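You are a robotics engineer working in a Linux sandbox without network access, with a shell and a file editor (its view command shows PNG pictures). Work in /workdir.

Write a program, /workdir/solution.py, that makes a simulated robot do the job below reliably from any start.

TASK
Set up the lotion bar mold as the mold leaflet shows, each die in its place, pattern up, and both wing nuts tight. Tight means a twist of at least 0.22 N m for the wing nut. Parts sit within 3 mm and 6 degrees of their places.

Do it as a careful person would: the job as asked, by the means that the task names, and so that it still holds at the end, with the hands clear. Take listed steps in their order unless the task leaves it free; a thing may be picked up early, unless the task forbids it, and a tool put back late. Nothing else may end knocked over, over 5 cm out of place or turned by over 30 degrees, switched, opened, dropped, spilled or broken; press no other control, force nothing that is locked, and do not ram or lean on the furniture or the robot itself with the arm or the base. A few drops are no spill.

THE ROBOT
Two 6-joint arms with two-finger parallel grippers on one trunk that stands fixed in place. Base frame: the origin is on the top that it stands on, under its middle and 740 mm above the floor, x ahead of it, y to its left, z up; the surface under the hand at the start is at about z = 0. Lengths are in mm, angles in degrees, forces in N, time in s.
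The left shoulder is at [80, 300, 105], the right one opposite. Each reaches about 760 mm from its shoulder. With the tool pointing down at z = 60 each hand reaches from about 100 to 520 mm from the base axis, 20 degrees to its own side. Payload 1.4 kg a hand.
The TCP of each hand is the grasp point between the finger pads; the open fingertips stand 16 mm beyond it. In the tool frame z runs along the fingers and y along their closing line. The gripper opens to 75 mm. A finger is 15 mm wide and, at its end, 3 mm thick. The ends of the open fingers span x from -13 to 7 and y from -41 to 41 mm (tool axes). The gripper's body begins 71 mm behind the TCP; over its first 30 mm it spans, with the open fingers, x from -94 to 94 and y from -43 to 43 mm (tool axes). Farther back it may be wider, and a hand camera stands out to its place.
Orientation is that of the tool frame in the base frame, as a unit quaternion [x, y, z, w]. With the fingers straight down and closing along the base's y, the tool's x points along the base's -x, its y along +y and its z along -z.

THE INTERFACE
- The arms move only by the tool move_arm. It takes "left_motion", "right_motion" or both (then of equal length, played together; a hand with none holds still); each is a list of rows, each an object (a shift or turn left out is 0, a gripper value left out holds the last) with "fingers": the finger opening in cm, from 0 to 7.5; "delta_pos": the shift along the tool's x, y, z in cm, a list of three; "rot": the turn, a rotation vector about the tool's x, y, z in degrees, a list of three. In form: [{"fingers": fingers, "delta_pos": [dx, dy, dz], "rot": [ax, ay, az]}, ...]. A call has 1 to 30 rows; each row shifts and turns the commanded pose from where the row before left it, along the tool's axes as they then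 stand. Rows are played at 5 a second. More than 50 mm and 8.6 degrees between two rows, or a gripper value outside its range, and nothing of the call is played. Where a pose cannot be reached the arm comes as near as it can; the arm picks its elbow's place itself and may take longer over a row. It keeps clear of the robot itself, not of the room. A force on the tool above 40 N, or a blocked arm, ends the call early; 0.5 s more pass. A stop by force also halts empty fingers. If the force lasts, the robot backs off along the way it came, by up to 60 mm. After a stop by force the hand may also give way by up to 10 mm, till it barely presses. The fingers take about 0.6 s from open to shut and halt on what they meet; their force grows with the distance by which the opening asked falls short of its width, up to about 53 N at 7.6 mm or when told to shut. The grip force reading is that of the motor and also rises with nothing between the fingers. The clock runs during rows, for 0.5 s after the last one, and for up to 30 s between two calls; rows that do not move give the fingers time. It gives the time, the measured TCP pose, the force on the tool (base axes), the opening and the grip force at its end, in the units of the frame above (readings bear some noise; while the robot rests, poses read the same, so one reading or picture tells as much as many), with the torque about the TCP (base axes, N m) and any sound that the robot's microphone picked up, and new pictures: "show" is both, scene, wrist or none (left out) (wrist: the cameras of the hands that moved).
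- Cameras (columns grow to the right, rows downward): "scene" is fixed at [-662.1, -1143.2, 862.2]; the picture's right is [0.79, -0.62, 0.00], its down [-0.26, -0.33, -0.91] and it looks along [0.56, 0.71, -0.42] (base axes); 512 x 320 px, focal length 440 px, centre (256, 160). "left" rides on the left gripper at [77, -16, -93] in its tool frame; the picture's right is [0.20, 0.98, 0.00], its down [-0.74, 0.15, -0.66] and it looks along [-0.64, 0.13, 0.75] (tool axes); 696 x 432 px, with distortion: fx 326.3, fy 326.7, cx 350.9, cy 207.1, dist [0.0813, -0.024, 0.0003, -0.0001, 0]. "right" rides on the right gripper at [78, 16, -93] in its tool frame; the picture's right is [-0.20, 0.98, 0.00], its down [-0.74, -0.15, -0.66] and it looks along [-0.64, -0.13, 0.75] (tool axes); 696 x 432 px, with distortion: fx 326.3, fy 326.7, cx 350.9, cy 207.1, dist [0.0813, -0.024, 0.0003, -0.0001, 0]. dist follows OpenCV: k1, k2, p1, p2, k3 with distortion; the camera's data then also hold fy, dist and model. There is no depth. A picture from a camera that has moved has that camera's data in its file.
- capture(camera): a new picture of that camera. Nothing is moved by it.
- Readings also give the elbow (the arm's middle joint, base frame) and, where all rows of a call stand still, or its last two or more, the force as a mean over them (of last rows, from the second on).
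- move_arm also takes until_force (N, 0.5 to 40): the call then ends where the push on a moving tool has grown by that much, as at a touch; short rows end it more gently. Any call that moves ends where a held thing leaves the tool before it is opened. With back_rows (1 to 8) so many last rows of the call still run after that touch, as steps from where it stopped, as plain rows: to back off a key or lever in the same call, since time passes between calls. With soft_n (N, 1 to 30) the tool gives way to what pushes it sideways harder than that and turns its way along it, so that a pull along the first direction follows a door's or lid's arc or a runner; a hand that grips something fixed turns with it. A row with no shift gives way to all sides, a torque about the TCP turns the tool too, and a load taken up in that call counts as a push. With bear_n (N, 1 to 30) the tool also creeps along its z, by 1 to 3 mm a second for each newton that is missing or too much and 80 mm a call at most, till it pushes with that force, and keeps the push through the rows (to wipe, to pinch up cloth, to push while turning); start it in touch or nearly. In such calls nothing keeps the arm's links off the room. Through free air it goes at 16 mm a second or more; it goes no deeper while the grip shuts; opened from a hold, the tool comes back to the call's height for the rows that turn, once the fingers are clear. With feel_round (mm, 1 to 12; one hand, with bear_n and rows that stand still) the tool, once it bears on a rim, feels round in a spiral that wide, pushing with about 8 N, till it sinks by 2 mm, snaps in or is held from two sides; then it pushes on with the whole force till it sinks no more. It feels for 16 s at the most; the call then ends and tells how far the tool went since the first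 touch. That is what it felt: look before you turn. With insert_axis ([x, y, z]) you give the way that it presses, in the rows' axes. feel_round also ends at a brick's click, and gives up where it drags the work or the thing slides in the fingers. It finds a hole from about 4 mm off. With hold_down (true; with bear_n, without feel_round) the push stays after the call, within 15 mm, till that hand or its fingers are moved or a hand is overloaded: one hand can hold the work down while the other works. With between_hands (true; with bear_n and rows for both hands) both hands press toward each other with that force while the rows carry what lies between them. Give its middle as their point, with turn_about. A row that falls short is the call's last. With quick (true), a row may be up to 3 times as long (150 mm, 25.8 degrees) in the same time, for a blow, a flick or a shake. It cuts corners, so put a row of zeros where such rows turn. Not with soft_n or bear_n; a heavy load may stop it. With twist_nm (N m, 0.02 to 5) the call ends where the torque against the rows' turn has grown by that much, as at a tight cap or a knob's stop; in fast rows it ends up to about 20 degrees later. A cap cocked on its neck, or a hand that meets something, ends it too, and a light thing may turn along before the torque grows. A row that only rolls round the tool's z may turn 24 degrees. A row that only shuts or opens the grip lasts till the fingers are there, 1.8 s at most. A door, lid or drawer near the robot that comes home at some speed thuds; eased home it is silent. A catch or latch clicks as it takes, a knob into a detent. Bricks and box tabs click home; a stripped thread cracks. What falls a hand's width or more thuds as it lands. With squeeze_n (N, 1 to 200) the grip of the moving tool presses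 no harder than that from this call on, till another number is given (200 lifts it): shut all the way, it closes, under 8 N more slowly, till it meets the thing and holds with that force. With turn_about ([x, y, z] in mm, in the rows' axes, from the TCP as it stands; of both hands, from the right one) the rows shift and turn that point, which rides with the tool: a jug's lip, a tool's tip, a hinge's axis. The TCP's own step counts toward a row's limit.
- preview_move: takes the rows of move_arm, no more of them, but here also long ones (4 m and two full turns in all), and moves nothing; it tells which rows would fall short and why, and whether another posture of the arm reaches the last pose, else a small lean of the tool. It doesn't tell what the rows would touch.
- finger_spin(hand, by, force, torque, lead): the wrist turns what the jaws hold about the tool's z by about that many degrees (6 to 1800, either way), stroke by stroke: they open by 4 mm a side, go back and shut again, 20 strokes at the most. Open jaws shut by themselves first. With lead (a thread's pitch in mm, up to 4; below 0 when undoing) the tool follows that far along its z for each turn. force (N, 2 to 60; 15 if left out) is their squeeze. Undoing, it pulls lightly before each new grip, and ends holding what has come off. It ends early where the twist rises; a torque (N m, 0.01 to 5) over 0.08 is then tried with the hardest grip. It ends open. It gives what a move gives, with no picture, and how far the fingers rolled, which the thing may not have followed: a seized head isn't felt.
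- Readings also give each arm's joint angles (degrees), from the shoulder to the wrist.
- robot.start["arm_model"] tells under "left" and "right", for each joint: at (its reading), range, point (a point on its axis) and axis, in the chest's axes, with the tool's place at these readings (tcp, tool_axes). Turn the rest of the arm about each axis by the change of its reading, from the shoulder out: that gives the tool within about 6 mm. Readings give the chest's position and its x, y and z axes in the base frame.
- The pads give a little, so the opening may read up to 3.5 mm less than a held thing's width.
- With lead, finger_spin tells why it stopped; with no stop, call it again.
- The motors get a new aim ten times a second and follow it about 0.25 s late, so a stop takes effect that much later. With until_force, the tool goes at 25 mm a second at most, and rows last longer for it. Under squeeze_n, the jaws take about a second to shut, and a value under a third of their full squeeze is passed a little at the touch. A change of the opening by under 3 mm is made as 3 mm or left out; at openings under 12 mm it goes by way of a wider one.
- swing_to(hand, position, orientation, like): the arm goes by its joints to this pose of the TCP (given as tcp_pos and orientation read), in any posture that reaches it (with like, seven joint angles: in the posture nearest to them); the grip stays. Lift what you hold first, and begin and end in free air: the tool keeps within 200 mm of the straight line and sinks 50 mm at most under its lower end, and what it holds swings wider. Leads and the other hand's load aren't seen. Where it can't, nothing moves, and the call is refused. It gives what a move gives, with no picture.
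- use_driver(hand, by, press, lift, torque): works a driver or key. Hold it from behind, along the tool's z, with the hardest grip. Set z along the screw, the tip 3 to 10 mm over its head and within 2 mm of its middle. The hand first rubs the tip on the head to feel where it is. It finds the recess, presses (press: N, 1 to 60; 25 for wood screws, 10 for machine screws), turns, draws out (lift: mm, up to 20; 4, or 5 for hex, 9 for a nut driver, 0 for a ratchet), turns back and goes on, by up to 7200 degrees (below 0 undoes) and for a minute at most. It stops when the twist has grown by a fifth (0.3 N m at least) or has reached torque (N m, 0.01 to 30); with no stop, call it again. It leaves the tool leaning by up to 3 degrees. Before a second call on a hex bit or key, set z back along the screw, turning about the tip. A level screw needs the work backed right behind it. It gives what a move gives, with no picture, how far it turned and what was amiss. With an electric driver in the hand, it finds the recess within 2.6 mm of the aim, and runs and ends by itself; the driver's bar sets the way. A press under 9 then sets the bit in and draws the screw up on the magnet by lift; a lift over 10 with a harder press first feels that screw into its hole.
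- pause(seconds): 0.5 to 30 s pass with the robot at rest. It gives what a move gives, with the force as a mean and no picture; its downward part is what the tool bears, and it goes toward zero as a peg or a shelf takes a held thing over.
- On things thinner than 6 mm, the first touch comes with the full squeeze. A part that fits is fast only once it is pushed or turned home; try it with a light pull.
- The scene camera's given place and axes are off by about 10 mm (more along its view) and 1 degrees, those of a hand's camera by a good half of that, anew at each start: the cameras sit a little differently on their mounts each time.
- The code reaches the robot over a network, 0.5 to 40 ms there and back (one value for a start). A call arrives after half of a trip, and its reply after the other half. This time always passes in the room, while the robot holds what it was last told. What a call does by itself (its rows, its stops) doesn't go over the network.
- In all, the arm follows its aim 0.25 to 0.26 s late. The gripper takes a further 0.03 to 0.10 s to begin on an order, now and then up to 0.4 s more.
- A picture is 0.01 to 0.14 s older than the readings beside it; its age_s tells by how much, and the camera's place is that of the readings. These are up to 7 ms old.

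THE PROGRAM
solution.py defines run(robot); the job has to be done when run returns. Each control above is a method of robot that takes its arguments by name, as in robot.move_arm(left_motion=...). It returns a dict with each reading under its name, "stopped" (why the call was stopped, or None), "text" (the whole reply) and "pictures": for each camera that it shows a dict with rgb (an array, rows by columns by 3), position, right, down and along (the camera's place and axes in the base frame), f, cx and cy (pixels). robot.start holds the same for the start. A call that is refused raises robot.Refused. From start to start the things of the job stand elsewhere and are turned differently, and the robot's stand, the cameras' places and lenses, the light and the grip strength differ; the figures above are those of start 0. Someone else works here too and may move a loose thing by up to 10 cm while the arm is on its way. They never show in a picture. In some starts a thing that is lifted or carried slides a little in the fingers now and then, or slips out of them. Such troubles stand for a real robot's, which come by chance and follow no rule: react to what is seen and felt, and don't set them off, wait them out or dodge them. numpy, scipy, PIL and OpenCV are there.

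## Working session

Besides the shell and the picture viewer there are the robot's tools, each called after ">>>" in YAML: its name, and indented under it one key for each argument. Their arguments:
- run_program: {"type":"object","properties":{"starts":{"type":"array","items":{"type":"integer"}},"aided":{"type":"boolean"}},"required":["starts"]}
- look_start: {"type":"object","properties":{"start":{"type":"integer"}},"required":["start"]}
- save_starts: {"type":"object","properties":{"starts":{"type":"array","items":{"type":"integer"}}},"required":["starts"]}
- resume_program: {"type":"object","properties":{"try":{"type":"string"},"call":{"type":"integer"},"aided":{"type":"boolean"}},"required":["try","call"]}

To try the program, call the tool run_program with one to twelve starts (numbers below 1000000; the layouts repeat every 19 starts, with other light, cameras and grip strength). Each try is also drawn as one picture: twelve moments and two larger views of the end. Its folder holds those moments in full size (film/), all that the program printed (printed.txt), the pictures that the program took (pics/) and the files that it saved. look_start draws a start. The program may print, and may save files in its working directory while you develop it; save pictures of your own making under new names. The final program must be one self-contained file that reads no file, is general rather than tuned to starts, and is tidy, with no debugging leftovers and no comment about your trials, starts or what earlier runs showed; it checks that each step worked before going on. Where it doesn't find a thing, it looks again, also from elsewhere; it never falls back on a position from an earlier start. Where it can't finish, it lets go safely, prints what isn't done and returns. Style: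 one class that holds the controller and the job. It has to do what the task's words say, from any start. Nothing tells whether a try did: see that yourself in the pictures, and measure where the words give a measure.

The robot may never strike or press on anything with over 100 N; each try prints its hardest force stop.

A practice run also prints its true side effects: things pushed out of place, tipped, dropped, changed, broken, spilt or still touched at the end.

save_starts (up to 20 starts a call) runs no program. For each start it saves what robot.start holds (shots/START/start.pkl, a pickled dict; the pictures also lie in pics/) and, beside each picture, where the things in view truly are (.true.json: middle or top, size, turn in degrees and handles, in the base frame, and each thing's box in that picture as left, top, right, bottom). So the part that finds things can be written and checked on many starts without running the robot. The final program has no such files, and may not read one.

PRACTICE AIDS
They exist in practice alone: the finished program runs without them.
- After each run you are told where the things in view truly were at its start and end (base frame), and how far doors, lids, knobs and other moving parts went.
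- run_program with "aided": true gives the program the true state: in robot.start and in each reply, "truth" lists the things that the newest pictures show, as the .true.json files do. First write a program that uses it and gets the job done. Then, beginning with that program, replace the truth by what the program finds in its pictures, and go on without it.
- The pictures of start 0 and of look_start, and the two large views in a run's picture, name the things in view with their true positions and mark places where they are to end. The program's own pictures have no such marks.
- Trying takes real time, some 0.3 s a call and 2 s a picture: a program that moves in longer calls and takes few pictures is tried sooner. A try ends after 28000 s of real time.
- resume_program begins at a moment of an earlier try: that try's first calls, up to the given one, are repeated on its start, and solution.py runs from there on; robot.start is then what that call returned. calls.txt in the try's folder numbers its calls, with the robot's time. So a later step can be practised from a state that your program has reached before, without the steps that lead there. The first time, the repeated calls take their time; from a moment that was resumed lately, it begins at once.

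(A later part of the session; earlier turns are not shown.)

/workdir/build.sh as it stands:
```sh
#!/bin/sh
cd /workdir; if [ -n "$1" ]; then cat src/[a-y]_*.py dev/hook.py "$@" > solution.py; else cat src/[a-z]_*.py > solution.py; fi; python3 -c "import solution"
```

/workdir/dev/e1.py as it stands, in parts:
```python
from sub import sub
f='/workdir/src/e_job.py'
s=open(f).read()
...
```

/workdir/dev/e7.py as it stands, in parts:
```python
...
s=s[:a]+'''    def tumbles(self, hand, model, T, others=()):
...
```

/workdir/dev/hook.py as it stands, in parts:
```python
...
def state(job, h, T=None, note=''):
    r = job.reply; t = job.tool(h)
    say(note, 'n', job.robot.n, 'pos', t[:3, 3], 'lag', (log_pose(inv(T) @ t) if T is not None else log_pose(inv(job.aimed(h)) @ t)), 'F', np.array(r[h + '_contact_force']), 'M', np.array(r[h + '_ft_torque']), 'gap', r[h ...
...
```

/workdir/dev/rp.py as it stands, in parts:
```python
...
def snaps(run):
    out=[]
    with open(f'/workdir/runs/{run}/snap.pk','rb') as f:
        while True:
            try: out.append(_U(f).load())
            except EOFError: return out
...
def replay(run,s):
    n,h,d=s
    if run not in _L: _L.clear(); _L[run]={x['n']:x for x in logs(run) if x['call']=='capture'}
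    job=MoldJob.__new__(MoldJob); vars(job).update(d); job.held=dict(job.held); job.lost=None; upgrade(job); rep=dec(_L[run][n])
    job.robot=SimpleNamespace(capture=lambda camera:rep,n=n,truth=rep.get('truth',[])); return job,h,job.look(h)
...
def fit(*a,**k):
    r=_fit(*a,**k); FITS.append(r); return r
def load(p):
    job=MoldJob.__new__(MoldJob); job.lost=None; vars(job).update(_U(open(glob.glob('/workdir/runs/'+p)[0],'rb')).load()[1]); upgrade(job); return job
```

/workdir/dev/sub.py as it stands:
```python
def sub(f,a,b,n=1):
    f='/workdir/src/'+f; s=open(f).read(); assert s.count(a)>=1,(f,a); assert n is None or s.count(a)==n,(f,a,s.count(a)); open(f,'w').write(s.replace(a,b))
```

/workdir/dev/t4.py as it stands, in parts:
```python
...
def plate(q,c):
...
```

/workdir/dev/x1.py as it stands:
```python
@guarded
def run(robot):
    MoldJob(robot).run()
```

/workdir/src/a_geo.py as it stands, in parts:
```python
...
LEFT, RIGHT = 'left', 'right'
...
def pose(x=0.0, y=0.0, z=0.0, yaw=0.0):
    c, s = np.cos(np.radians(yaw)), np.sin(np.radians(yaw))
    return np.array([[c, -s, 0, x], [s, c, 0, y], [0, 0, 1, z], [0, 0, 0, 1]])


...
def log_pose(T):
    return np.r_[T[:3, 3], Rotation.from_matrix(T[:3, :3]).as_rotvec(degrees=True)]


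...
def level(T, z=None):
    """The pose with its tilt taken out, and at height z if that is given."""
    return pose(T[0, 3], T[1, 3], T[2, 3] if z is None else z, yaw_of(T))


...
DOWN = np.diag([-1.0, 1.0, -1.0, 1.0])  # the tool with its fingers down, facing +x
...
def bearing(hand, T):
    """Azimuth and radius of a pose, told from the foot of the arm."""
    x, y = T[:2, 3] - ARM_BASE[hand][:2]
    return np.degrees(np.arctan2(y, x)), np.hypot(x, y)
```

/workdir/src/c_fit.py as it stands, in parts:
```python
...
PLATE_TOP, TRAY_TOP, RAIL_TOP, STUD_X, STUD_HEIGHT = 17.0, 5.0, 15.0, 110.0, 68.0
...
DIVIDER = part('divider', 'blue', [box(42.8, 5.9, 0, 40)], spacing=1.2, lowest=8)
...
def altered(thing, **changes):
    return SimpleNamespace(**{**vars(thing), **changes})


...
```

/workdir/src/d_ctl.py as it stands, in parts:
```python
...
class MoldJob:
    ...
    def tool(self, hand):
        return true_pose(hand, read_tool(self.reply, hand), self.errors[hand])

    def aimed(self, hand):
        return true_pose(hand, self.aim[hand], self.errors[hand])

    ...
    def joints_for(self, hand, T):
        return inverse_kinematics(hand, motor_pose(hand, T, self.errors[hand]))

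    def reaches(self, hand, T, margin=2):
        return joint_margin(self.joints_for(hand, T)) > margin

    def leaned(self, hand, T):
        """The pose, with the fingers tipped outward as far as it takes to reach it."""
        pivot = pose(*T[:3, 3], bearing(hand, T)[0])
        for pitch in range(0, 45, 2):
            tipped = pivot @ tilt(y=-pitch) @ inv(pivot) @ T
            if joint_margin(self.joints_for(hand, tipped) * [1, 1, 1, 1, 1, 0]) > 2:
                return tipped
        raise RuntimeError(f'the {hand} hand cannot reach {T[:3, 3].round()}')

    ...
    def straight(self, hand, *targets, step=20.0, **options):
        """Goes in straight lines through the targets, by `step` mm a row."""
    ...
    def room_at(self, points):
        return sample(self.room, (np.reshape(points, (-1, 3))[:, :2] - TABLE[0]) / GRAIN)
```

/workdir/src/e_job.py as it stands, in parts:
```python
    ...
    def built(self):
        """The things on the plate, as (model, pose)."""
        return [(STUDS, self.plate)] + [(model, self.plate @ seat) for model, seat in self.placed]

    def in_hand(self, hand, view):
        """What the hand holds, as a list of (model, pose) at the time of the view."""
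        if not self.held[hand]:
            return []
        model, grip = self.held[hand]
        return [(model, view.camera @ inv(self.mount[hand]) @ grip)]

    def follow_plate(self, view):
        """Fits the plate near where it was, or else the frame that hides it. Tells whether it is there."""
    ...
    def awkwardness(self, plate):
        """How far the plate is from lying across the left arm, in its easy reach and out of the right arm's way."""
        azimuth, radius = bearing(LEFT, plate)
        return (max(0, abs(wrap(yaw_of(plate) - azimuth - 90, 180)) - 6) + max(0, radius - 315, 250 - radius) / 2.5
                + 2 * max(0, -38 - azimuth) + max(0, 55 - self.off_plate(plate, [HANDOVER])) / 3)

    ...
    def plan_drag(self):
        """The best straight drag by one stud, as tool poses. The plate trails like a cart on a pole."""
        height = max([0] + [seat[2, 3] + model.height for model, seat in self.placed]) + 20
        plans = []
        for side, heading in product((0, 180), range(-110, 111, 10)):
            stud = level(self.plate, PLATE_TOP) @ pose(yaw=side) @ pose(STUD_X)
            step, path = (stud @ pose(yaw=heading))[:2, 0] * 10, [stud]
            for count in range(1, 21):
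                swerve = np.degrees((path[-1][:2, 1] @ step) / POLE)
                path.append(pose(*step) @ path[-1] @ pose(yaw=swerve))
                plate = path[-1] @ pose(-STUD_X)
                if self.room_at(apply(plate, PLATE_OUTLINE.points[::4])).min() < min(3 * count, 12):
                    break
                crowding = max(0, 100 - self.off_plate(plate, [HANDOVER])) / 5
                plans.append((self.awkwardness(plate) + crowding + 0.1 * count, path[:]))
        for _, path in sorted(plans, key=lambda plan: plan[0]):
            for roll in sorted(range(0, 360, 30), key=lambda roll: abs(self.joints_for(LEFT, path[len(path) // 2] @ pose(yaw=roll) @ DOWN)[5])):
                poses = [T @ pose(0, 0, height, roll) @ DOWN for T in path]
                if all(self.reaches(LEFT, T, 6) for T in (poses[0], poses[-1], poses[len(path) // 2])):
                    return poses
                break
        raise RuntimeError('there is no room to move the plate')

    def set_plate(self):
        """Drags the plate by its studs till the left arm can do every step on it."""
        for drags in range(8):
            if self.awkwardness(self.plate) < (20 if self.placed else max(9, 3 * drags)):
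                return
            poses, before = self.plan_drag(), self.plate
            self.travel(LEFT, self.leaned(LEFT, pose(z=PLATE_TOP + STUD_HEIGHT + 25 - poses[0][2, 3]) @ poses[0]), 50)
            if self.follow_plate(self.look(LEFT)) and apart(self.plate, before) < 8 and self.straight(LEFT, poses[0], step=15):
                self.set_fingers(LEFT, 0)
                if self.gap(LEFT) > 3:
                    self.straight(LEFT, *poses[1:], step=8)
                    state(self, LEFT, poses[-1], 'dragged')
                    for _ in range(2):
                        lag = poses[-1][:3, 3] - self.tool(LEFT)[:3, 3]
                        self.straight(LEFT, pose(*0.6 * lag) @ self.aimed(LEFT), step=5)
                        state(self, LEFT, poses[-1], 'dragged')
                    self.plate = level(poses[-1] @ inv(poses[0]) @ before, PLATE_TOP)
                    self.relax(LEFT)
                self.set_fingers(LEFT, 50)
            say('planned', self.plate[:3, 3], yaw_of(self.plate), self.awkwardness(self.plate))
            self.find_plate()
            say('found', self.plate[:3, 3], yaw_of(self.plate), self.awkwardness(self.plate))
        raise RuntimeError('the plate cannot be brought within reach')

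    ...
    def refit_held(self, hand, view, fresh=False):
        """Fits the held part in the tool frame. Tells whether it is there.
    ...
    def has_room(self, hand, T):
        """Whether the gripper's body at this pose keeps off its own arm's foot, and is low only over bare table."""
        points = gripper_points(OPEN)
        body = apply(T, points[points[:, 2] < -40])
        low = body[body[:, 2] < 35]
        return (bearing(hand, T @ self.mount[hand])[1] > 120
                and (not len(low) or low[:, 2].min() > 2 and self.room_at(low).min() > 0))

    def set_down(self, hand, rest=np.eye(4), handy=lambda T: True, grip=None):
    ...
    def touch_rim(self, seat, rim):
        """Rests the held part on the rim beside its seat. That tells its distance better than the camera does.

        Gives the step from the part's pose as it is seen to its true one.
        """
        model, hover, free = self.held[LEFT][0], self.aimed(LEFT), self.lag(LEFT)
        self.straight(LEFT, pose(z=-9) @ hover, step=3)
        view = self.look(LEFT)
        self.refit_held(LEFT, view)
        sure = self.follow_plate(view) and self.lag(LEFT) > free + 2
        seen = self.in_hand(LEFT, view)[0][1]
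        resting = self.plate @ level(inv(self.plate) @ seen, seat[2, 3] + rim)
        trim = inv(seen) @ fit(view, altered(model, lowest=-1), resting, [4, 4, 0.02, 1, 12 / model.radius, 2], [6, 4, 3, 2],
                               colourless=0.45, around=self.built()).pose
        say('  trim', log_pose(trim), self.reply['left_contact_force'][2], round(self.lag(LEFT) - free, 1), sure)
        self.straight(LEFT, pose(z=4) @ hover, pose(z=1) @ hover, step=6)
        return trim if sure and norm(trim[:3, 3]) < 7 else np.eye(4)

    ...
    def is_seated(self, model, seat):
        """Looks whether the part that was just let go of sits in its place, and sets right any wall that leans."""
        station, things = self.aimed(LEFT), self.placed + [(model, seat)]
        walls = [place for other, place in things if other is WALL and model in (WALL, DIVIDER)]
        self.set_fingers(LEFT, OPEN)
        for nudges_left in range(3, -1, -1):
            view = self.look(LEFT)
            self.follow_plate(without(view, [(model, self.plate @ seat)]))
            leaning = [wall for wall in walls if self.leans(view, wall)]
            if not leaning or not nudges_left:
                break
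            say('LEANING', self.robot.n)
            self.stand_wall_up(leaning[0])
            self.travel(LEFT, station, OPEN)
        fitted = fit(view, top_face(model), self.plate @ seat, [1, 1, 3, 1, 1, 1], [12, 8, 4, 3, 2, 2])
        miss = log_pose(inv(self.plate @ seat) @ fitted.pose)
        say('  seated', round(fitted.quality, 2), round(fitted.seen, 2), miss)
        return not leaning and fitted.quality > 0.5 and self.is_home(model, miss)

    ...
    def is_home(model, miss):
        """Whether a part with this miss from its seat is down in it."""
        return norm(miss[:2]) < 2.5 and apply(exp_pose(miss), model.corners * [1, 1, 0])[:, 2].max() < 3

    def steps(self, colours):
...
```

View /workdir/g.png

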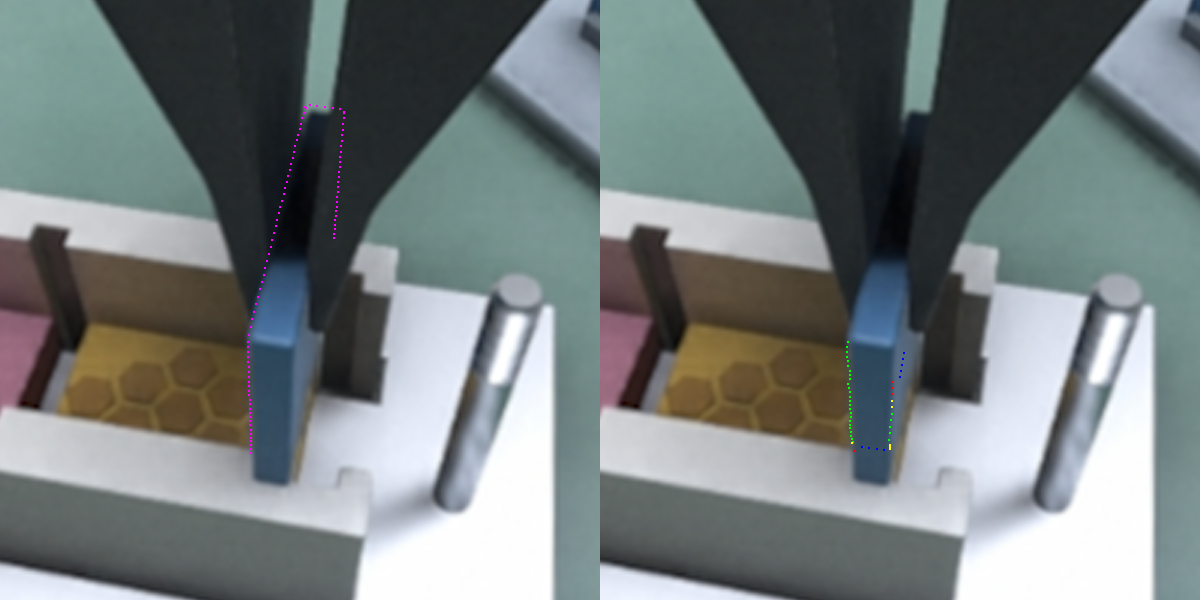

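```bash
cd /workdir/dev; cat > q4.py <<'E'
from rp import *
import rp,re
rp.say=lambda *a:None
for run in [r for r in sorted(os.listdir('/workdir/runs')) if r[:3] in('033','040')]:
    cks=[int(m[1]) for m in re.finditer(r'CHECKPOINT (\d+) got[5678]\b',open(f'/workdir/runs/{run}/dev.txt').read())]
    if not cks: continue
    S=snaps(run)
    for c in cks:
        ss=[s for s in S if s[0]>c][:3]
        if len(ss)<3 or not ss[2][2]['held']['left']: continue
        job,h,v=replay(run,ss[2]); job.refit_held(h,v); job.follow_plate(v)
        model=DIVIDER; seen=job.in_hand(h,v)[0][1]; resting=job.plate@level(inv(job.plate)@seen,40)
        o=[]
        for ar in job.built(),[(m,pose(z=-3)@T) for m,T in job.built()]:
            f=fit(v, altered(model, lowest=-1), resting, [4, 4, 0.02, 1, 12 / model.radius, 2], [6, 4, 3, 2],colourless=0.45, around=ar)
            o+=[log_pose(inv(seen)@f.pose)[[0,1,2,4,5]].round(1),round(f.quality,2),f.usable]
        print(run,ss[2][0],*o)
E
timeout 550 python3 q4.py
```

```text
033_start19 407 [-1.3 -0.2 -2.8 -0.4 -0.4] 0.98 56 [-1.3 -0.2 -2.8 -0.4 -0.5] 1.0 58
033_start19 471 [ 0.4  0.1 -1.8  0.7 -0.7] 0.82 60 [ 0.7  0.  -1.8  0.7 -0.5] 0.8 64
033_start19 549 [-1.1 -0.2 -2.4 -0.2 -0.4] 1.0 56 [-1.1 -0.2 -2.4 -0.2 -0.4] 1.0 58
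033_start19 611 [-1.3 -0.3 -2.8 -0.2 -0.1] 0.9 59 [-1.3 -0.3 -2.8 -0.2 -0.2] 0.88 60
033_start19 671 [-1.3 -0.2 -2.3 -0.1 -0.7] 0.97 59 [-1.3 -0.2 -2.3 -0.1 -0.8] 0.93 60
033_start21 482 [ 2.   0.4 -4.6  0.5 -0.3] 1.0 61 [ 2.1  0.4 -4.6  0.5 -0.3] 1.0 61
033_start21 546 [-3.4 -1.1  6.8 -0.8  0. ] 0.95 43 [-2.2 -1.1  6.8 -0.8 -0.6] 0.92 48
033_start21 619 [ 0.9  0.2 -1.9  0.3 -0.1] 1.0 58 [ 0.9  0.2 -1.9  0.3 -0. ] 1.0 60
033_start21 683 [ 0.9  0.2 -2.1  0.4 -0.1] 0.98 63 [ 0.9  0.2 -2.1  0.4 -0.1] 0.98 64
033_start21 747 [ 1.4  0.3 -3.2  0.7 -0.6] 0.93 59 [ 1.4  0.3 -3.2  0.7 -0.6] 0.93 60
033_start21 790 [-1.  -0.2 -2.3 -0.4 -0.2] 0.98 60 [-1.  -0.2 -2.3 -0.4 -0.1] 0.98 62
033_start23 377 [-1.1 -0.3 -2.4 -0.2 -0.3] 0.99 67 [-1.  -0.3 -2.4 -0.3 -0.2] 0.99 69
033_start23 436 [-1.3 -0.4 -2.4 -0.  -0. ] 0.96 68 [-1.3 -0.4 -2.4  0.  -0. ] 0.94 70
033_start23 500 [-1.4 -0.2 -1.5  0.7 -0.3] 0.93 67 [-1.3 -0.2 -1.5  0.6 -0.3] 0.94 68
033_start23 560 [-1.1 -0.3 -3.  -0.6 -0.3] 0.97 66 [-1.1 -0.3 -3.  -0.5 -0.3] 0.96 68
033_start24 379 [-1.7 -0.4 -3.2 -0.4 -0.2] 0.98 63 [ 0.4 -0.4 -3.2 -0.3  0.9] 0.83 71
033_start24 438 [-1.7 -0.4 -3.5 -0.6 -0.2] 0.95 64 [-1.8 -0.4 -3.5 -0.5 -0.2] 0.95 66
033_start24 500 [-2.1 -0.5 -4.5 -1.1 -0.5] 0.98 66 [-2.1 -0.5 -4.5 -1.1 -0.5] 0.98 66
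033_start24 558 [-1.9 -0.4 -3.4 -0.4 -0.2] 1.0 60 [-1.8 -0.4 -3.4 -0.4 -0.2] 1.0 62
033_start25 469 [-0.7 -0.2 -1.7 -0.1  0. ] 0.98 62 [-0.7 -0.2 -1.7 -0.1 -0. ] 0.97 64
033_start25 524 [-1.8 -0.4 -3.4 -0.2 -0.5] 0.93 70 [-1.8 -0.4 -3.4 -0.2 -0.5] 0.93 71
033_start25 583 [-1.3 -0.4 -2.8 -0.1 -0.3] 0.95 62 [-1.3 -0.4 -2.8 -0.1 -0.3] 0.95 63
033_start25 638 [-0.4 -0.2 -1.  -0.1  0.1] 1.0 61 [-0.4 -0.2 -1.  -0.1  0.1] 1.0 63
033_start26 421 [-1.4 -0.3 -3.  -0.3 -0.4] 0.87 62 [-1.4 -0.3 -3.  -0.3 -0.4] 0.88 64
033_start26 478 [-1.3 -0.3 -3.1 -0.4 -0.3] 0.96 57 [-1.3 -0.3 -3.1 -0.4 -0.3] 0.97 58
033_start26 555 [-1.9 -0.3 -3.4 -0.1 -0.4] 0.95 63 [-1.7 -0.4 -3.4 -0.2 -0.3] 0.97 65
033_start26 616 [-1.4 -0.4 -3.4 -0.7  0. ] 1.0 54 [-1.4 -0.4 -3.4 -0.7  0. ] 1.0 54
040_start21 526 [ 0.9 -0.1  0.5  0.2 -0.8] 1.0 48 [-0.4 -0.   0.5  0.2  0.1] 0.98 61
040_start21 596 [ 1.1 -0.1  0.7  0.3 -1.1] 0.9 48 [-0.4 -0.   0.7  0.1  0. ] 0.97 62
040_start21 674 [ 1.1  0.   0.5  0.3 -1.1] 0.84 49 [-0.4 -0.1  0.5  0.1 -0.3] 0.98 65
040_start21 745 [ 0.7 -0.1  0.7  0.1 -1. ] 0.96 49 [-0.3 -0.1  0.7 -0.  -0.3] 0.95 66
040_start26 441 [-0.5  0.   0.2 -0.7 -0.2] 1.0 43 [ 0.6 -0.   0.2 -0.6  0.2] 1.0 59
040_start26 507 [ 0.5  0.1  1.1  0.1 -0. ] 0.98 48 [ 0.3  0.1  1.1  0.2 -0.3] 0.97 59
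040_start26 572 [-1.6 -0.2  0.7 -0.7 -0.8] 0.77 47 [ 0.5  0.1  0.7 -0.5 -0.1] 0.9 58
040_start26 639 [-0.7  0.   0.1 -0.7 -0.7] 0.96 45 [ 0.4 -0.   0.1 -0.5  0.1] 0.95 60
040_start27 419 [ 1.8  0.1  1.8 -0.6  0.7] 1.0 56 [-0.2  0.1  1.8 -0.7 -0.3] 0.95 63
040_start27 481 [-0.5  0.   0.6 -0.3 -0.6] 0.92 49 [ 0.4  0.1  0.6 -0.1  0.1] 1.0 64
040_start27 546 [-6.7 -3.   0.  -0.8  4.8] 0.85 47 [ 0.3 -2.7  0.1 -1.   7.1] 0.99 85
040_start27 622 [-3.6 -0.7  0.9 -0.3 -0.7] 0.56 43 [0.5 0.  0.9 0.  0.5] 0.97 62
040_start28 421 [-5.4 -2.3  0.2 -0.3  2.5] 0.73 49 [ 0.4 -0.3  0.2 -0.2  0.7] 1.0 67
040_start28 488 [-1.3 -0.1  0.7  0.1 -0.4] 0.92 49 [0.2 0.1 0.7 0.2 0.1] 1.0 67
040_start28 552 [-0.5 -0.1  0.2 -0.9  0.1] 0.96 53 [ 0.8 -0.1  0.2 -0.8  0.6] 0.94 66
040_start28 627 [-0.9 -0.  -0.5 -0.6 -0.1] 1.0 50 [-0.  -0.  -0.5 -0.4  0.1] 0.97 62
040_start28 689 [-2.   0.1  0.5 -0.6 -1.3] 0.94 48 [-1.   0.1  0.5 -0.6 -0.6] 0.95 58
040_start30 409 [ 0.2 -0.   0.   0.5 -0.2] 0.98 50 [-0.6 -0.   0.   0.6  0.5] 1.0 62
040_start30 476 [ 0.9  0.1  0.4 -0.2 -0.6] 0.93 46 [-0.3 -0.1  0.4 -0.1  0. ] 0.98 61
040_start30 540 [-0.4 -0.1  1.1  0.  -0. ] 1.0 52 [-0.6 -0.2  1.1  0.   0.2] 0.95 60
040_start30 609 [ 0.3  0.1  0.5 -0.4 -0. ] 1.0 48 [-0.8  0.1  0.5 -0.4 -1. ] 0.93 55
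040_start31 903 [-0.1 -0.2  1.9  0.2 -0.5] 0.91 55 [-0.8 -0.1  1.9 -0.2  0.2] 0.93 68
040_start31 971 [ 0.8  0.2  2.2 -0.9  0.1] 0.95 56 [ 1.6  0.2  2.2 -0.5  0.5] 0.96 71
040_start31 1034 [-0.7 -0.2  2.6  0.4 -0.1] 0.97 58 [-1.5 -0.2  2.6  0.1  0.4] 0.93 71
040_start31 1094 [-0.4  0.1  0.   0.5  0.1] 0.86 64 [-0.4  0.1  0.   0.4  0.2] 0.84 70
040_start32 529 [ 0.7  0.2  1.7 -0.7  0.1] 1.0 52 [ 1.4  0.2  1.7 -0.5  0.8] 0.99 70
040_start32 591 [ 0.1  0.1  0.4  0.1 -0.1] 0.98 53 [0.2 0.1 0.4 0.1 0. ] 0.94 64
040_start32 655 [-0.1 -0.  -0.2 -0.3 -0.1] 1.0 51 [ 0.2 -0.  -0.2 -0.4  0.1] 0.97 60
040_start32 720 [ 0.1  0.1  0.5  0.2 -0.1] 0.98 57 [0.2 0.  0.5 0.2 0.1] 0.94 66
```

```bash
cd /workdir/dev; sed -i "s/in('033','040')/in('040',)/; s/for ar in job.built(),\[/for ar in [[/; s/for m,T in job.built()\]:/for m,T in job.built()]]:/; s/\[4, 4, 0.02, 1, 12 \/ model.radius, 2\]/[3, 0.5, 0.02, 0.5, 12 \/ model.radius, 0.5]/" q4.py; timeout 550 python3 q4.py | cut -c1-80; cat > q5.py <<'E'
import glob,re,numpy as np
np.set_printoptions(suppress=True,precision=2,linewidth=200)
R={}
for f in glob.glob('/workdir/runs/0[34]*/dev.txt'):
    k=None
    for l in open(f):
        if l.startswith('====='): k=l.split()[-1]
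        m=re.match(r'  seated (\S+) (\S+) \[(.*)\]',l)
        if m and k: R.setdefault(k,[]).append((f.split('/')[3],np.array(m[3].split(),float),float(m[1]),m[2]))
H={'die':(24,17),'wall':(93,5.5),'divider':(21,3),'frame':(125,29),'nut':(20,9)}
for k,v in R.items():
    a=np.array([x[1] for x in v]); z=a[:,2]+np.radians(abs(a[:,4]))*H[k][0]+np.radians(abs(a[:,3]))*H[k][1]
    print(k,len(v),'xy',np.percentile(np.hypot(a[:,0],a[:,1]),[50,90,100]),'z',np.percentile(z,[50,90,100]),'q',np.percentile([x[2] for x in v],[0,10,50]))
    for x,zz in zip(v,z):
        if zz>2 or np.hypot(*x[1][:2])>1.8: print('   ',*x,round(zz,1))
E
python3 q5.py
```

```text
040_start21 526 [-0.4 -0.   0.5  0.2  0. ] 0.98 61
040_start21 596 [-0.4 -0.1  0.7  0.1  0. ] 0.97 60
040_start21 674 [-0.4 -0.1  0.5  0.1 -0. ] 0.98 65
040_start21 745 [-0.4 -0.   0.7 -0.1 -0.1] 0.95 66
040_start26 441 [ 0.6  0.   0.2 -0.6  0.1] 1.0 58
040_start26 507 [ 0.3  0.1  1.1  0.2 -0. ] 0.95 59
040_start26 572 [ 0.5  0.1  0.7 -0.5 -0. ] 0.88 58
040_start26 639 [ 0.4 -0.   0.1 -0.5  0. ] 0.95 60
040_start27 419 [-0.1  0.1  1.8 -0.6 -0.1] 0.95 63
040_start27 481 [ 0.4  0.1  0.6 -0.1  0. ] 1.0 64
040_start27 546 [ 0.3  0.   0.1 -1.   0. ] 0.98 59
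040_start27 622 [0.5 0.1 0.9 0.  0.1] 0.95 62
040_start28 421 [ 0.3 -0.1  0.2 -0.2  0.1] 0.96 67
040_start28 488 [0.2 0.1 0.7 0.2 0. ] 1.0 67
040_start28 552 [ 0.8 -0.   0.2 -0.8  0.1] 0.92 66
040_start28 627 [-0.  -0.  -0.5 -0.4  0. ] 0.97 62
040_start28 689 [ 0.5  0.1  0.5 -0.4  0.1] 0.98 62
040_start30 409 [-0.5 -0.1  0.   0.6  0.1] 1.0 62
040_start30 476 [-0.2 -0.1  0.4 -0.1  0. ] 0.98 61
040_start30 540 [-0.6 -0.2  1.1  0.   0.1] 0.98 60
040_start30 609 [ 0.6  0.1  0.6 -0.4  0.1] 0.97 59
040_start31 903 [-0.8 -0.2  1.9 -0.2  0.1] 0.9 68
040_start31 971 [ 1.6  0.2  2.2 -0.5  0.2] 0.96 71
040_start31 1034 [-1.4 -0.3  2.6  0.   0.2] 0.94 70
040_start31 1094 [-0.4 -0.   0.   0.4  0.1] 0.86 70
040_start32 529 [ 1.2  0.3  1.7 -0.6  0.2] 0.97 67
040_start32 591 [ 0.3  0.1  0.4  0.1 -0. ] 0.95 64
040_start32 655 [ 0.2  0.  -0.2 -0.4  0. ] 0.98 60
040_start32 720 [0.2 0.1 0.5 0.2 0. ] 0.94 66
die 58 xy [0.53 1.53 1.96] z [-0.31  2.04  3.29] q [0.73 0.84 0.98]
    033_start26 [ 0.47  0.25  1.5  -0.53 -1.41 -0.21] 0.95 1.0 2.2
    033_start26 [-1.41 -0.6   1.42  0.84  1.36  0.38] 0.99 1.0 2.2
    033_start19 [ 1.38  0.67  1.43 -0.51 -1.38  0.2 ] 1.0 1.0 2.2
    032_start19 [-1.59 -0.67  1.32  0.88  1.76  0.72] 0.93 1.0 2.3
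    040_start31 [ 1.37  0.27  1.33 -0.44 -1.42  0.04] 1.0 1.0 2.1
    040_start31 [ 1.86  0.37  1.11 -0.48 -1.12  0.06] 0.98 1.0 1.7
    040_start26 [-1.43 -0.29  1.33  0.47  1.34  0.03] 1.0 1.0 2.0
    040_start21 [ 1.96  0.06  2.26 -0.66 -1.99  0.14] 0.99 1.0 3.3
wall 52 xy [0.26 0.71 1.09] z [-0.45 -0.17  0.04] q [0.59 0.59 0.84]
divider 55 xy [0.47 0.74 0.96] z [-1.37 -0.65  0.45] q [0.74 0.81 0.94]
frame 12 xy [0.54 0.84 0.92] z [0.09 0.75 0.86] q [0.73 0.75 0.78]
nut 24 xy [0.2  0.34 1.53] z [0.25 0.55 1.42] q [0.91 0.93 0.95]
```

```bash
cd /workdir/dev && cat > e2.py <<'E'
from sub import sub
f='/workdir/src/e_job.py'
sub(f,'''        trim = inv(seen) @ fit(view, altered(model, lowest=-1), resting, [4, 4, 0.02, 1, 12 / model.radius, 2], [6, 4, 3, 2],
                               colourless=0.45, around=self.built()).pose
''','''        fitted = fit(view, altered(model, lowest=-1), resting, [3, 0.5, 0.02, 0.5, 12 / model.radius, 0.5], [6, 4, 3, 2],
                     colourless=0.45, around=[(other, pose(z=-3) @ T) for other, T in self.built()])
        trim = inv(seen) @ fitted.pose
''')
sub(f,"round(self.lag(LEFT) - free, 1), sure)\n        self.straight(LEFT, pose(z=4)","round(self.lag(LEFT) - free, 1), sure, fitted.quality)\n        self.straight(LEFT, pose(z=4)")
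sub(f,"return trim if sure and norm(trim[:3, 3]) < 7 else np.eye(4)","return trim if sure and fitted.quality > 0.6 and norm(trim[:3, 3]) < 5.5 else np.eye(4)")
sub(f,"[1, 1, 3, 1, 1, 1], [12, 8, 4, 3, 2, 2])","[1, 1, 3, 0.7, 0.7, 1], [12, 8, 4, 3, 2, 2])")
sub(f,"[:, 2].max() < 3\n","[:, 2].max() < 3.6\n")
sub(f,"norm(miss[:2]) < 2.5 and","norm(miss[:2]) < 2.8 and")
sub(f,'''            for roll in sorted(range(0, 360, 30), key=lambda roll: abs(self.joints_for(LEFT, path[len(path) // 2] @ pose(yaw=roll) @ DOWN)[5])):
                poses = [T @ pose(0, 0, height, roll) @ DOWN for T in path]
                if all(self.reaches(LEFT, T, 6) for T in (poses[0], poses[-1], poses[len(path) // 2])):
                    return poses
                break
''','''            ways = [[T @ pose(0, 0, height, roll) @ DOWN for T in path] for roll in range(0, 360, 30)]
            ways = [poses for poses in ways if all(self.off_foot(LEFT, T) for T in poses)]
            poses = min(ways, key=lambda way: abs(self.joints_for(LEFT, way[len(way) // 2])[5]), default=None)
            if poses and all(self.reaches(LEFT, T, 6) for T in (poses[0], poses[-1], poses[len(poses) // 2])):
                return poses
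''')
sub(f,'''                    self.straight(LEFT, *poses[1:], step=8)
                    state(self, LEFT, poses[-1], 'dragged')
                    for _ in range(2):
                        lag = poses[-1][:3, 3] - self.tool(LEFT)[:3, 3]
                        self.straight(LEFT, pose(*0.6 * lag) @ self.aimed(LEFT), step=5)
                        state(self, LEFT, poses[-1], 'dragged')
                    self.plate = level(poses[-1] @ inv(poses[0]) @ before, PLATE_TOP)
''','''                    for _ in range(2 * self.straight(LEFT, *poses[1:], step=8)):
                        lag = poses[-1][:3, 3] - self.tool(LEFT)[:3, 3]
                        self.straight(LEFT, pose(*0.6 * lag) @ self.aimed(LEFT), step=5)
                    state(self, LEFT, poses[-1], 'dragged')
                    self.plate = level(self.tool(LEFT) @ inv(poses[0]) @ before, PLATE_TOP)
''')
sub(f,'''        return (bearing(hand, T @ self.mount[hand])[1] > 120
                and (not len(low) or low[:, 2].min() > 2 and self.room_at(low).min() > 0))
''','''        return self.off_foot(hand, T) and (not len(low) or low[:, 2].min() > 2 and self.room_at(low).min() > 0)
''')
sub('/workdir/src/d_ctl.py','''    def leaned(self, hand, T):''','''    def off_foot(self, hand, T):
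        """Whether the hand's camera keeps clear of the foot of its own arm."""
        return bearing(hand, T @ self.mount[hand])[1] > 120

    def leaned(self, hand, T):''')
E
python3 e2.py; cat > q6.py <<'E'
from rp import *
import rp
rp.say=lambda *a:None
for p in sorted(glob.glob('/workdir/runs/0[34]*/ck_*_at0.pkl')):
    job=load(p[14:]); o=[]
    for k in range(8):
        a=job.awkwardness(job.plate); o.append(round(a))
        if a<max(9,3*k): break
        try: ps=job.plan_drag()
        except RuntimeError: o.append('none'); break
        o.append('(j6 %d..%d r%d)'%(job.joints_for(LEFT,ps[0])[5],job.joints_for(LEFT,ps[-1])[5],min(bearing(LEFT,T)[1] for T in ps)))
        job.plate=level(ps[-1]@inv(ps[0])@job.plate,PLATE_TOP)
    print(p[14:26],*o)
E
timeout 550 python3 q6.py
```

```text
031_start19/ 76 (j6 -38..42 r155) 27 (j6 6..7 r308) 24 (j6 -6..12 r217) 0
032_start19/ 76 (j6 -38..42 r156) 27 (j6 6..7 r309) 24 (j6 -6..11 r217) 0
032_start21/ 85 (j6 34..-17 r211) 67 (j6 19..7 r393) 49 (j6 11..-25 r216) 20 (j6 5..-1 r348) 2
032_start22/ 37 (j6 -16..0 r322) 7
032_start23/ 36 (j6 -15..0 r331) 7
033_start19/ 76 (j6 -38..42 r155) 27 (j6 6..7 r308) 24 (j6 -6..12 r216) 0
033_start21/ 85 (j6 34..-17 r210) 67 (j6 19..7 r392) 49 (j6 10..-32 r215) 21 (j6 -3..-13 r344) 12 (j6 8..11 r356) 7
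033_start22/ 38 (j6 -16..0 r324) 8
033_start23/ 36 (j6 -15..0 r332) 7
033_start24/ 21 (j6 6..1 r334) 6
033_start25/ 37 (j6 -16..-9 r313) 14 (j6 2..11 r245) 1
033_start26/ 39 (j6 13..-11 r261) 0
033_start27/ 31 (j6 -5..0 r267) 9 (j6 -9..-6 r250) 0
040_start19/ 76 (j6 -39..42 r155) 27 (j6 6..7 r308) 24 (j6 -6..12 r216) 0
040_start21/ 89 (j6 7..0 r206) 68 (j6 -11..5 r356) 40 (j6 -16..14 r204) 9 (j6 6..3 r337) 6
040_start22/ 37 (j6 -16..0 r321) 7
040_start26/ 39 (j6 13..-11 r261) 0
040_start27/ 31 (j6 -4..0 r267) 9 (j6 -9..-6 r250) 0
040_start28/ 40 (j6 -18..-2 r328) 9 (j6 6..14 r274) 0
040_start29/ 28 (j6 -11..3 r308) 0
040_start30/ 36 (j6 -14..10 r253) 17 (j6 -20..-8 r321) 1
040_start31/ 51 (j6 -26..-4 r312) 12 (j6 7..17 r248) 0
040_start32/ 93 (j6 46..-20 r232) 38 (j6 7..-4 r357) 7Traceback (most recent call last):
  File "/workdir/dev/e2.py", line 3, in <module>
    sub(f,'''        trim = inv(seen) @ fit(view, altered(model, lowest=-1), resting, [4, 4, 0.02, 1, 12 / model.radius, 2], [6, 4, 3, 2],
    ~~~^^^^^^^^^^^^^^^^^^^^^^^^^^^^^^^^^^^^^^^^^^^^^^^^^^^^^^^^^^^^^^^^^^^^^^^^^^^^^^^^^^^^^^^^^^^^^^^^^^^^^^^^^^^^^^^^^^^^^^^^^^^^^^^^^^^
                                   colourless=0.45, around=self.built()).pose
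                                   ^^^^^^^^^^^^^^^^^^^^^^^^^^^^^^^^^^^^^^^^^^
    ...<2 lines>...
            trim = inv(seen) @ fitted.pose
            ^^^^^^^^^^^^^^^^^^^^^^^^^^^^^^
    ''')
    ^^^^
  File "/workdir/dev/sub.py", line 2, in sub
    f='/workdir/src/'+f; s=open(f).read(); assert s.count(a)>=1,(f,a); assert n is None or s.count(a)==n,(f,a,s.count(a)); open(f,'w').write(s.replace(a,b))
                           ~~~~^^^
FileNotFoundError: [Errno 2] No such file or directory: '/workdir/src//workdir/src/e_job.py'
```

```bash
cd /workdir/dev && sed -i "s#/workdir/src/##" e2.py && python3 e2.py; timeout 550 python3 q6.py; cat ../src/a_geo.py
```

```text
031_start19/ 76 (j6 -92..-8 r160) 26 (j6 -14..-1 r280) 0
032_start19/ 76 (j6 -92..-8 r160) 26 (j6 -14..-1 r280) 0
032_start21/ 85 (j6 34..-17 r211) 67 (j6 19..7 r393) 49 (j6 11..-25 r216) 20 (j6 5..-1 r348) 2
032_start22/ 37 (j6 -16..0 r322) 7
032_start23/ 36 (j6 -15..0 r331) 7
033_start19/ 76 (j6 -92..-8 r159) 26 (j6 -14..-1 r279) 1
033_start21/ 85 (j6 34..-17 r210) 67 (j6 19..7 r392) 49 (j6 10..-32 r215) 21 (j6 -3..-13 r344) 12 (j6 8..11 r356) 7
033_start22/ 38 (j6 -16..0 r324) 8
033_start23/ 36 (j6 -15..0 r332) 7
033_start24/ 21 (j6 6..1 r334) 6
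033_start25/ 37 (j6 -16..-9 r313) 14 (j6 2..11 r245) 1
033_start26/ 39 (j6 13..-11 r261) 0
033_start27/ 31 (j6 -5..0 r267) 9 (j6 -9..-6 r250) 0
040_start19/ 76 (j6 -92..-8 r160) 26 (j6 -14..-1 r280) 0
040_start21/ 89 (j6 7..0 r206) 68 (j6 -11..5 r356) 40 (j6 -16..14 r204) 9 (j6 6..3 r337) 6
040_start22/ 37 (j6 -16..0 r321) 7
040_start26/ 39 (j6 13..-11 r261) 0
040_start27/ 31 (j6 -4..0 r267) 9 (j6 -9..-6 r250) 0
040_start28/ 40 (j6 -18..-2 r328) 9 (j6 6..14 r274) 0
040_start29/ 28 (j6 -11..3 r308) 0
040_start30/ 36 (j6 -14..10 r253) 17 (j6 -20..-8 r321) 1
040_start31/ 51 (j6 -26..-4 r312) 12 (j6 7..17 r248) 0
040_start32/ 93 (j6 46..-20 r232) 38 (j6 7..-4 r357) 7
"""Sets up the lotion bar mold: dies, walls, dividers, clamp frame and wing nuts.

The right hand brings the small parts within reach of the left hand, which assembles.
Everything is found with the hand cameras, by fitting box models to the pictures.
Poses are 4 x 4 matrices; lengths are in mm and angles in degrees.
"""
from collections import namedtuple
from contextlib import suppress
from functools import cache, partial
from itertools import combinations, islice, product
from types import SimpleNamespace

import cv2
import numpy as np
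from numpy.linalg import inv, norm
from scipy.optimize import least_squares
from scipy.spatial.transform import Rotation

LEFT, RIGHT = 'left', 'right'
OTHER = {LEFT: RIGHT, RIGHT: LEFT}


# ---------------------------------------------------------------- poses

def pose(x=0.0, y=0.0, z=0.0, yaw=0.0):
    c, s = np.cos(np.radians(yaw)), np.sin(np.radians(yaw))
    return np.array([[c, -s, 0, x], [s, c, 0, y], [0, 0, 1, z], [0, 0, 0, 1]])


def exp_pose(step):
    """The pose of a shift and a rotation vector."""
    T = np.eye(4)
    T[:3, :3] = cv2.Rodrigues(np.radians(np.array(step[3:], float)))[0]
    T[:3, 3] = step[:3]
    return T


def log_pose(T):
    return np.r_[T[:3, 3], Rotation.from_matrix(T[:3, :3]).as_rotvec(degrees=True)]


def adjoint(T):
    """Turns a small step in the axes of T into the same step in the axes that T is given in."""
    R = T[:3, :3]
    return np.block([[R, np.radians(np.cross(T[:3, 3], R.T).T)], [np.zeros((3, 3)), R]])


def tilt(x=0.0, y=0.0):
    return exp_pose([0, 0, 0, x, y, 0])


def apply(T, points):
    return np.asarray(points, float) @ T[:3, :3].T + T[:3, 3]


def yaw_of(T):
    return np.degrees(np.arctan2(T[1, 0], T[0, 0]))


def wrap(angle, period=360):
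    return (angle + period / 2) % period - period / 2


def level(T, z=None):
    """The pose with its tilt taken out, and at height z if that is given."""
    return pose(T[0, 3], T[1, 3], T[2, 3] if z is None else z, yaw_of(T))


def turned_like(T, other):
    """The pose, or the same turned half round if that is more like the other one."""
    return T @ pose(yaw=180) if T[:2, 0] @ other[:2, 0] < 0 else T


def apart(A, B):
    return norm(A[:2, 3] - B[:2, 3])


DOWN = np.diag([-1.0, 1.0, -1.0, 1.0])  # the tool with its fingers down, facing +x


# ---------------------------------------------------------------- the arms

ARM_BASE = {LEFT: np.array([60.0, 300.0, 105.0]), RIGHT: np.array([60.0, -300.0, 105.0])}
MIRROR = {LEFT: -1, RIGHT: 1}
SHOULDER, UPPER_ARM, FOREARM, WRIST_LINK, ELBOW_BEND = 20.0, 264.0, 252.2, 74.2, np.radians(13.76)
WRIST_TO_TCP = np.array([44.4, 0.0, 166.0])
JOINT_MIN = np.array([-148.0, -88, 2, -88, 2, -118])
JOINT_MAX = np.array([173.0, 118, 175, 88, 178, 118])


def forward_kinematics(hand, joints):
    pan, lift, elbow, bend, swing, roll = np.radians(joints)
    side = MIRROR[hand]
    out = np.array([np.cos(pan), side * np.sin(pan), 0])
    across = np.array([-out[1], out[0], 0])

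    def ray(angle):
        return np.sin(angle) * out + [0, 0, np.cos(angle)]

    total = lift + elbow + bend
    wrist = (ARM_BASE[hand] + SHOULDER * out + UPPER_ARM * ray(lift)
             + FOREARM * ray(lift + elbow - ELBOW_BEND) + WRIST_LINK * ray(total))
    z = np.sin(swing) * ray(total) + side * np.cos(swing) * across
    ahead = ray(total - np.pi / 2)
    x = -np.cos(roll) * ahead - side * np.sin(roll) * np.cross(z, ahead)
    T = np.eye(4)
    T[:3, :3] = np.c_[x, np.cross(z, x), z]
    T[:3, 3] = wrist + T[:3, :3] @ WRIST_TO_TCP
    return T


def inverse_kinematics(hand, T):
    """Joint angles for a tool pose; beyond reach the elbow comes out straight."""
    side = MIRROR[hand]
    wrist = apply(T, -WRIST_TO_TCP) - ARM_BASE[hand]
    pan = np.arctan2(wrist[1], wrist[0])
    out = np.array([np.cos(pan), np.sin(pan), 0])
    x, z = T[:3, 0], T[:3, 2]
    total = np.arctan2(z @ out, z[2]) % (2 * np.pi)
    swing = np.arccos(np.clip(side * (z[1] * out[0] - z[0] * out[1]), -1, 1))
    r = norm(wrist[:2]) - SHOULDER - WRIST_LINK * np.sin(total)
    h = wrist[2] - WRIST_LINK * np.cos(total)
    fold = np.arccos(np.clip((r * r + h * h - UPPER_ARM ** 2 - FOREARM ** 2) / (2 * UPPER_ARM * FOREARM), -1, 1))
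    lift = np.arctan2(r, h) - np.arctan2(FOREARM * np.sin(fold), UPPER_ARM + FOREARM * np.cos(fold))
    elbow = fold + ELBOW_BEND
    ahead = -np.cos(total) * out + [0, 0, np.sin(total)]
    roll = np.arctan2(np.cross(x, ahead) @ z, -ahead @ x)
    return np.degrees([side * pan, lift, elbow, total - lift - elbow, swing, side * roll])


def joint_margin(joints):
    """Degrees left to the nearest joint limit or to a stretched elbow."""
    return min((joints - JOINT_MIN).min(), (JOINT_MAX - joints).min(), joints[2] - 25)


# How large an arm's errors may be: joint zeros, sag of two joints, place and tilt of its foot, camera mount.
ERROR_SPREAD = np.array([1.5, 1.5, 1.5, 2.5, 2, 2.5, 0.7, 0.7, 0.1, 0.1, 5, 0.5, 0.5, 0.4, 0.2, 0.5, 0.25, 0.25, 0.25])


def true_pose(hand, read, errors):
    """Where the tool is when its pose is read as `read`."""
    joints = inverse_kinematics(hand, read)
    upper = UPPER_ARM * np.sin(np.radians(joints[1])) - 60
    fore = FOREARM * np.sin(np.radians(joints[1] + joints[2]) - ELBOW_BEND) - 220
    sag = [0, errors[6] * (upper + 0.6 * fore) / 300, errors[7] * fore / 500, 0, 0, 0]
    foot = pose(*ARM_BASE[hand][:2]) @ exp_pose([*errors[8:13], 0]) @ pose(*-ARM_BASE[hand][:2])
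    return foot @ forward_kinematics(hand, joints + errors[:6] + sag) @ inv(forward_kinematics(hand, joints)) @ read


def motor_pose(hand, T, errors):
    """The pose to ask for so that the tool truly comes to T."""
    read = T
    for _ in range(3):
        read = T @ inv(true_pose(hand, read, errors)) @ read
    return read


def polar_pose(hand, azimuth, radius, z, pitch=0.0, roll=0.0):
    """A tool pose told from the foot of the arm; pitch tips the fingers outward."""
    return (pose(*ARM_BASE[hand][:2], 0, azimuth) @ pose(radius, 0, z) @ tilt(y=-pitch)
            @ pose(yaw=roll) @ DOWN)


def bearing(hand, T):
    """Azimuth and radius of a pose, told from the foot of the arm."""
    x, y = T[:2, 3] - ARM_BASE[hand][:2]
    return np.degrees(np.arctan2(y, x)), np.hypot(x, y)
```

```bash
cd /workdir && ./build.sh dev/x1.py
```

```text
(no output)
```

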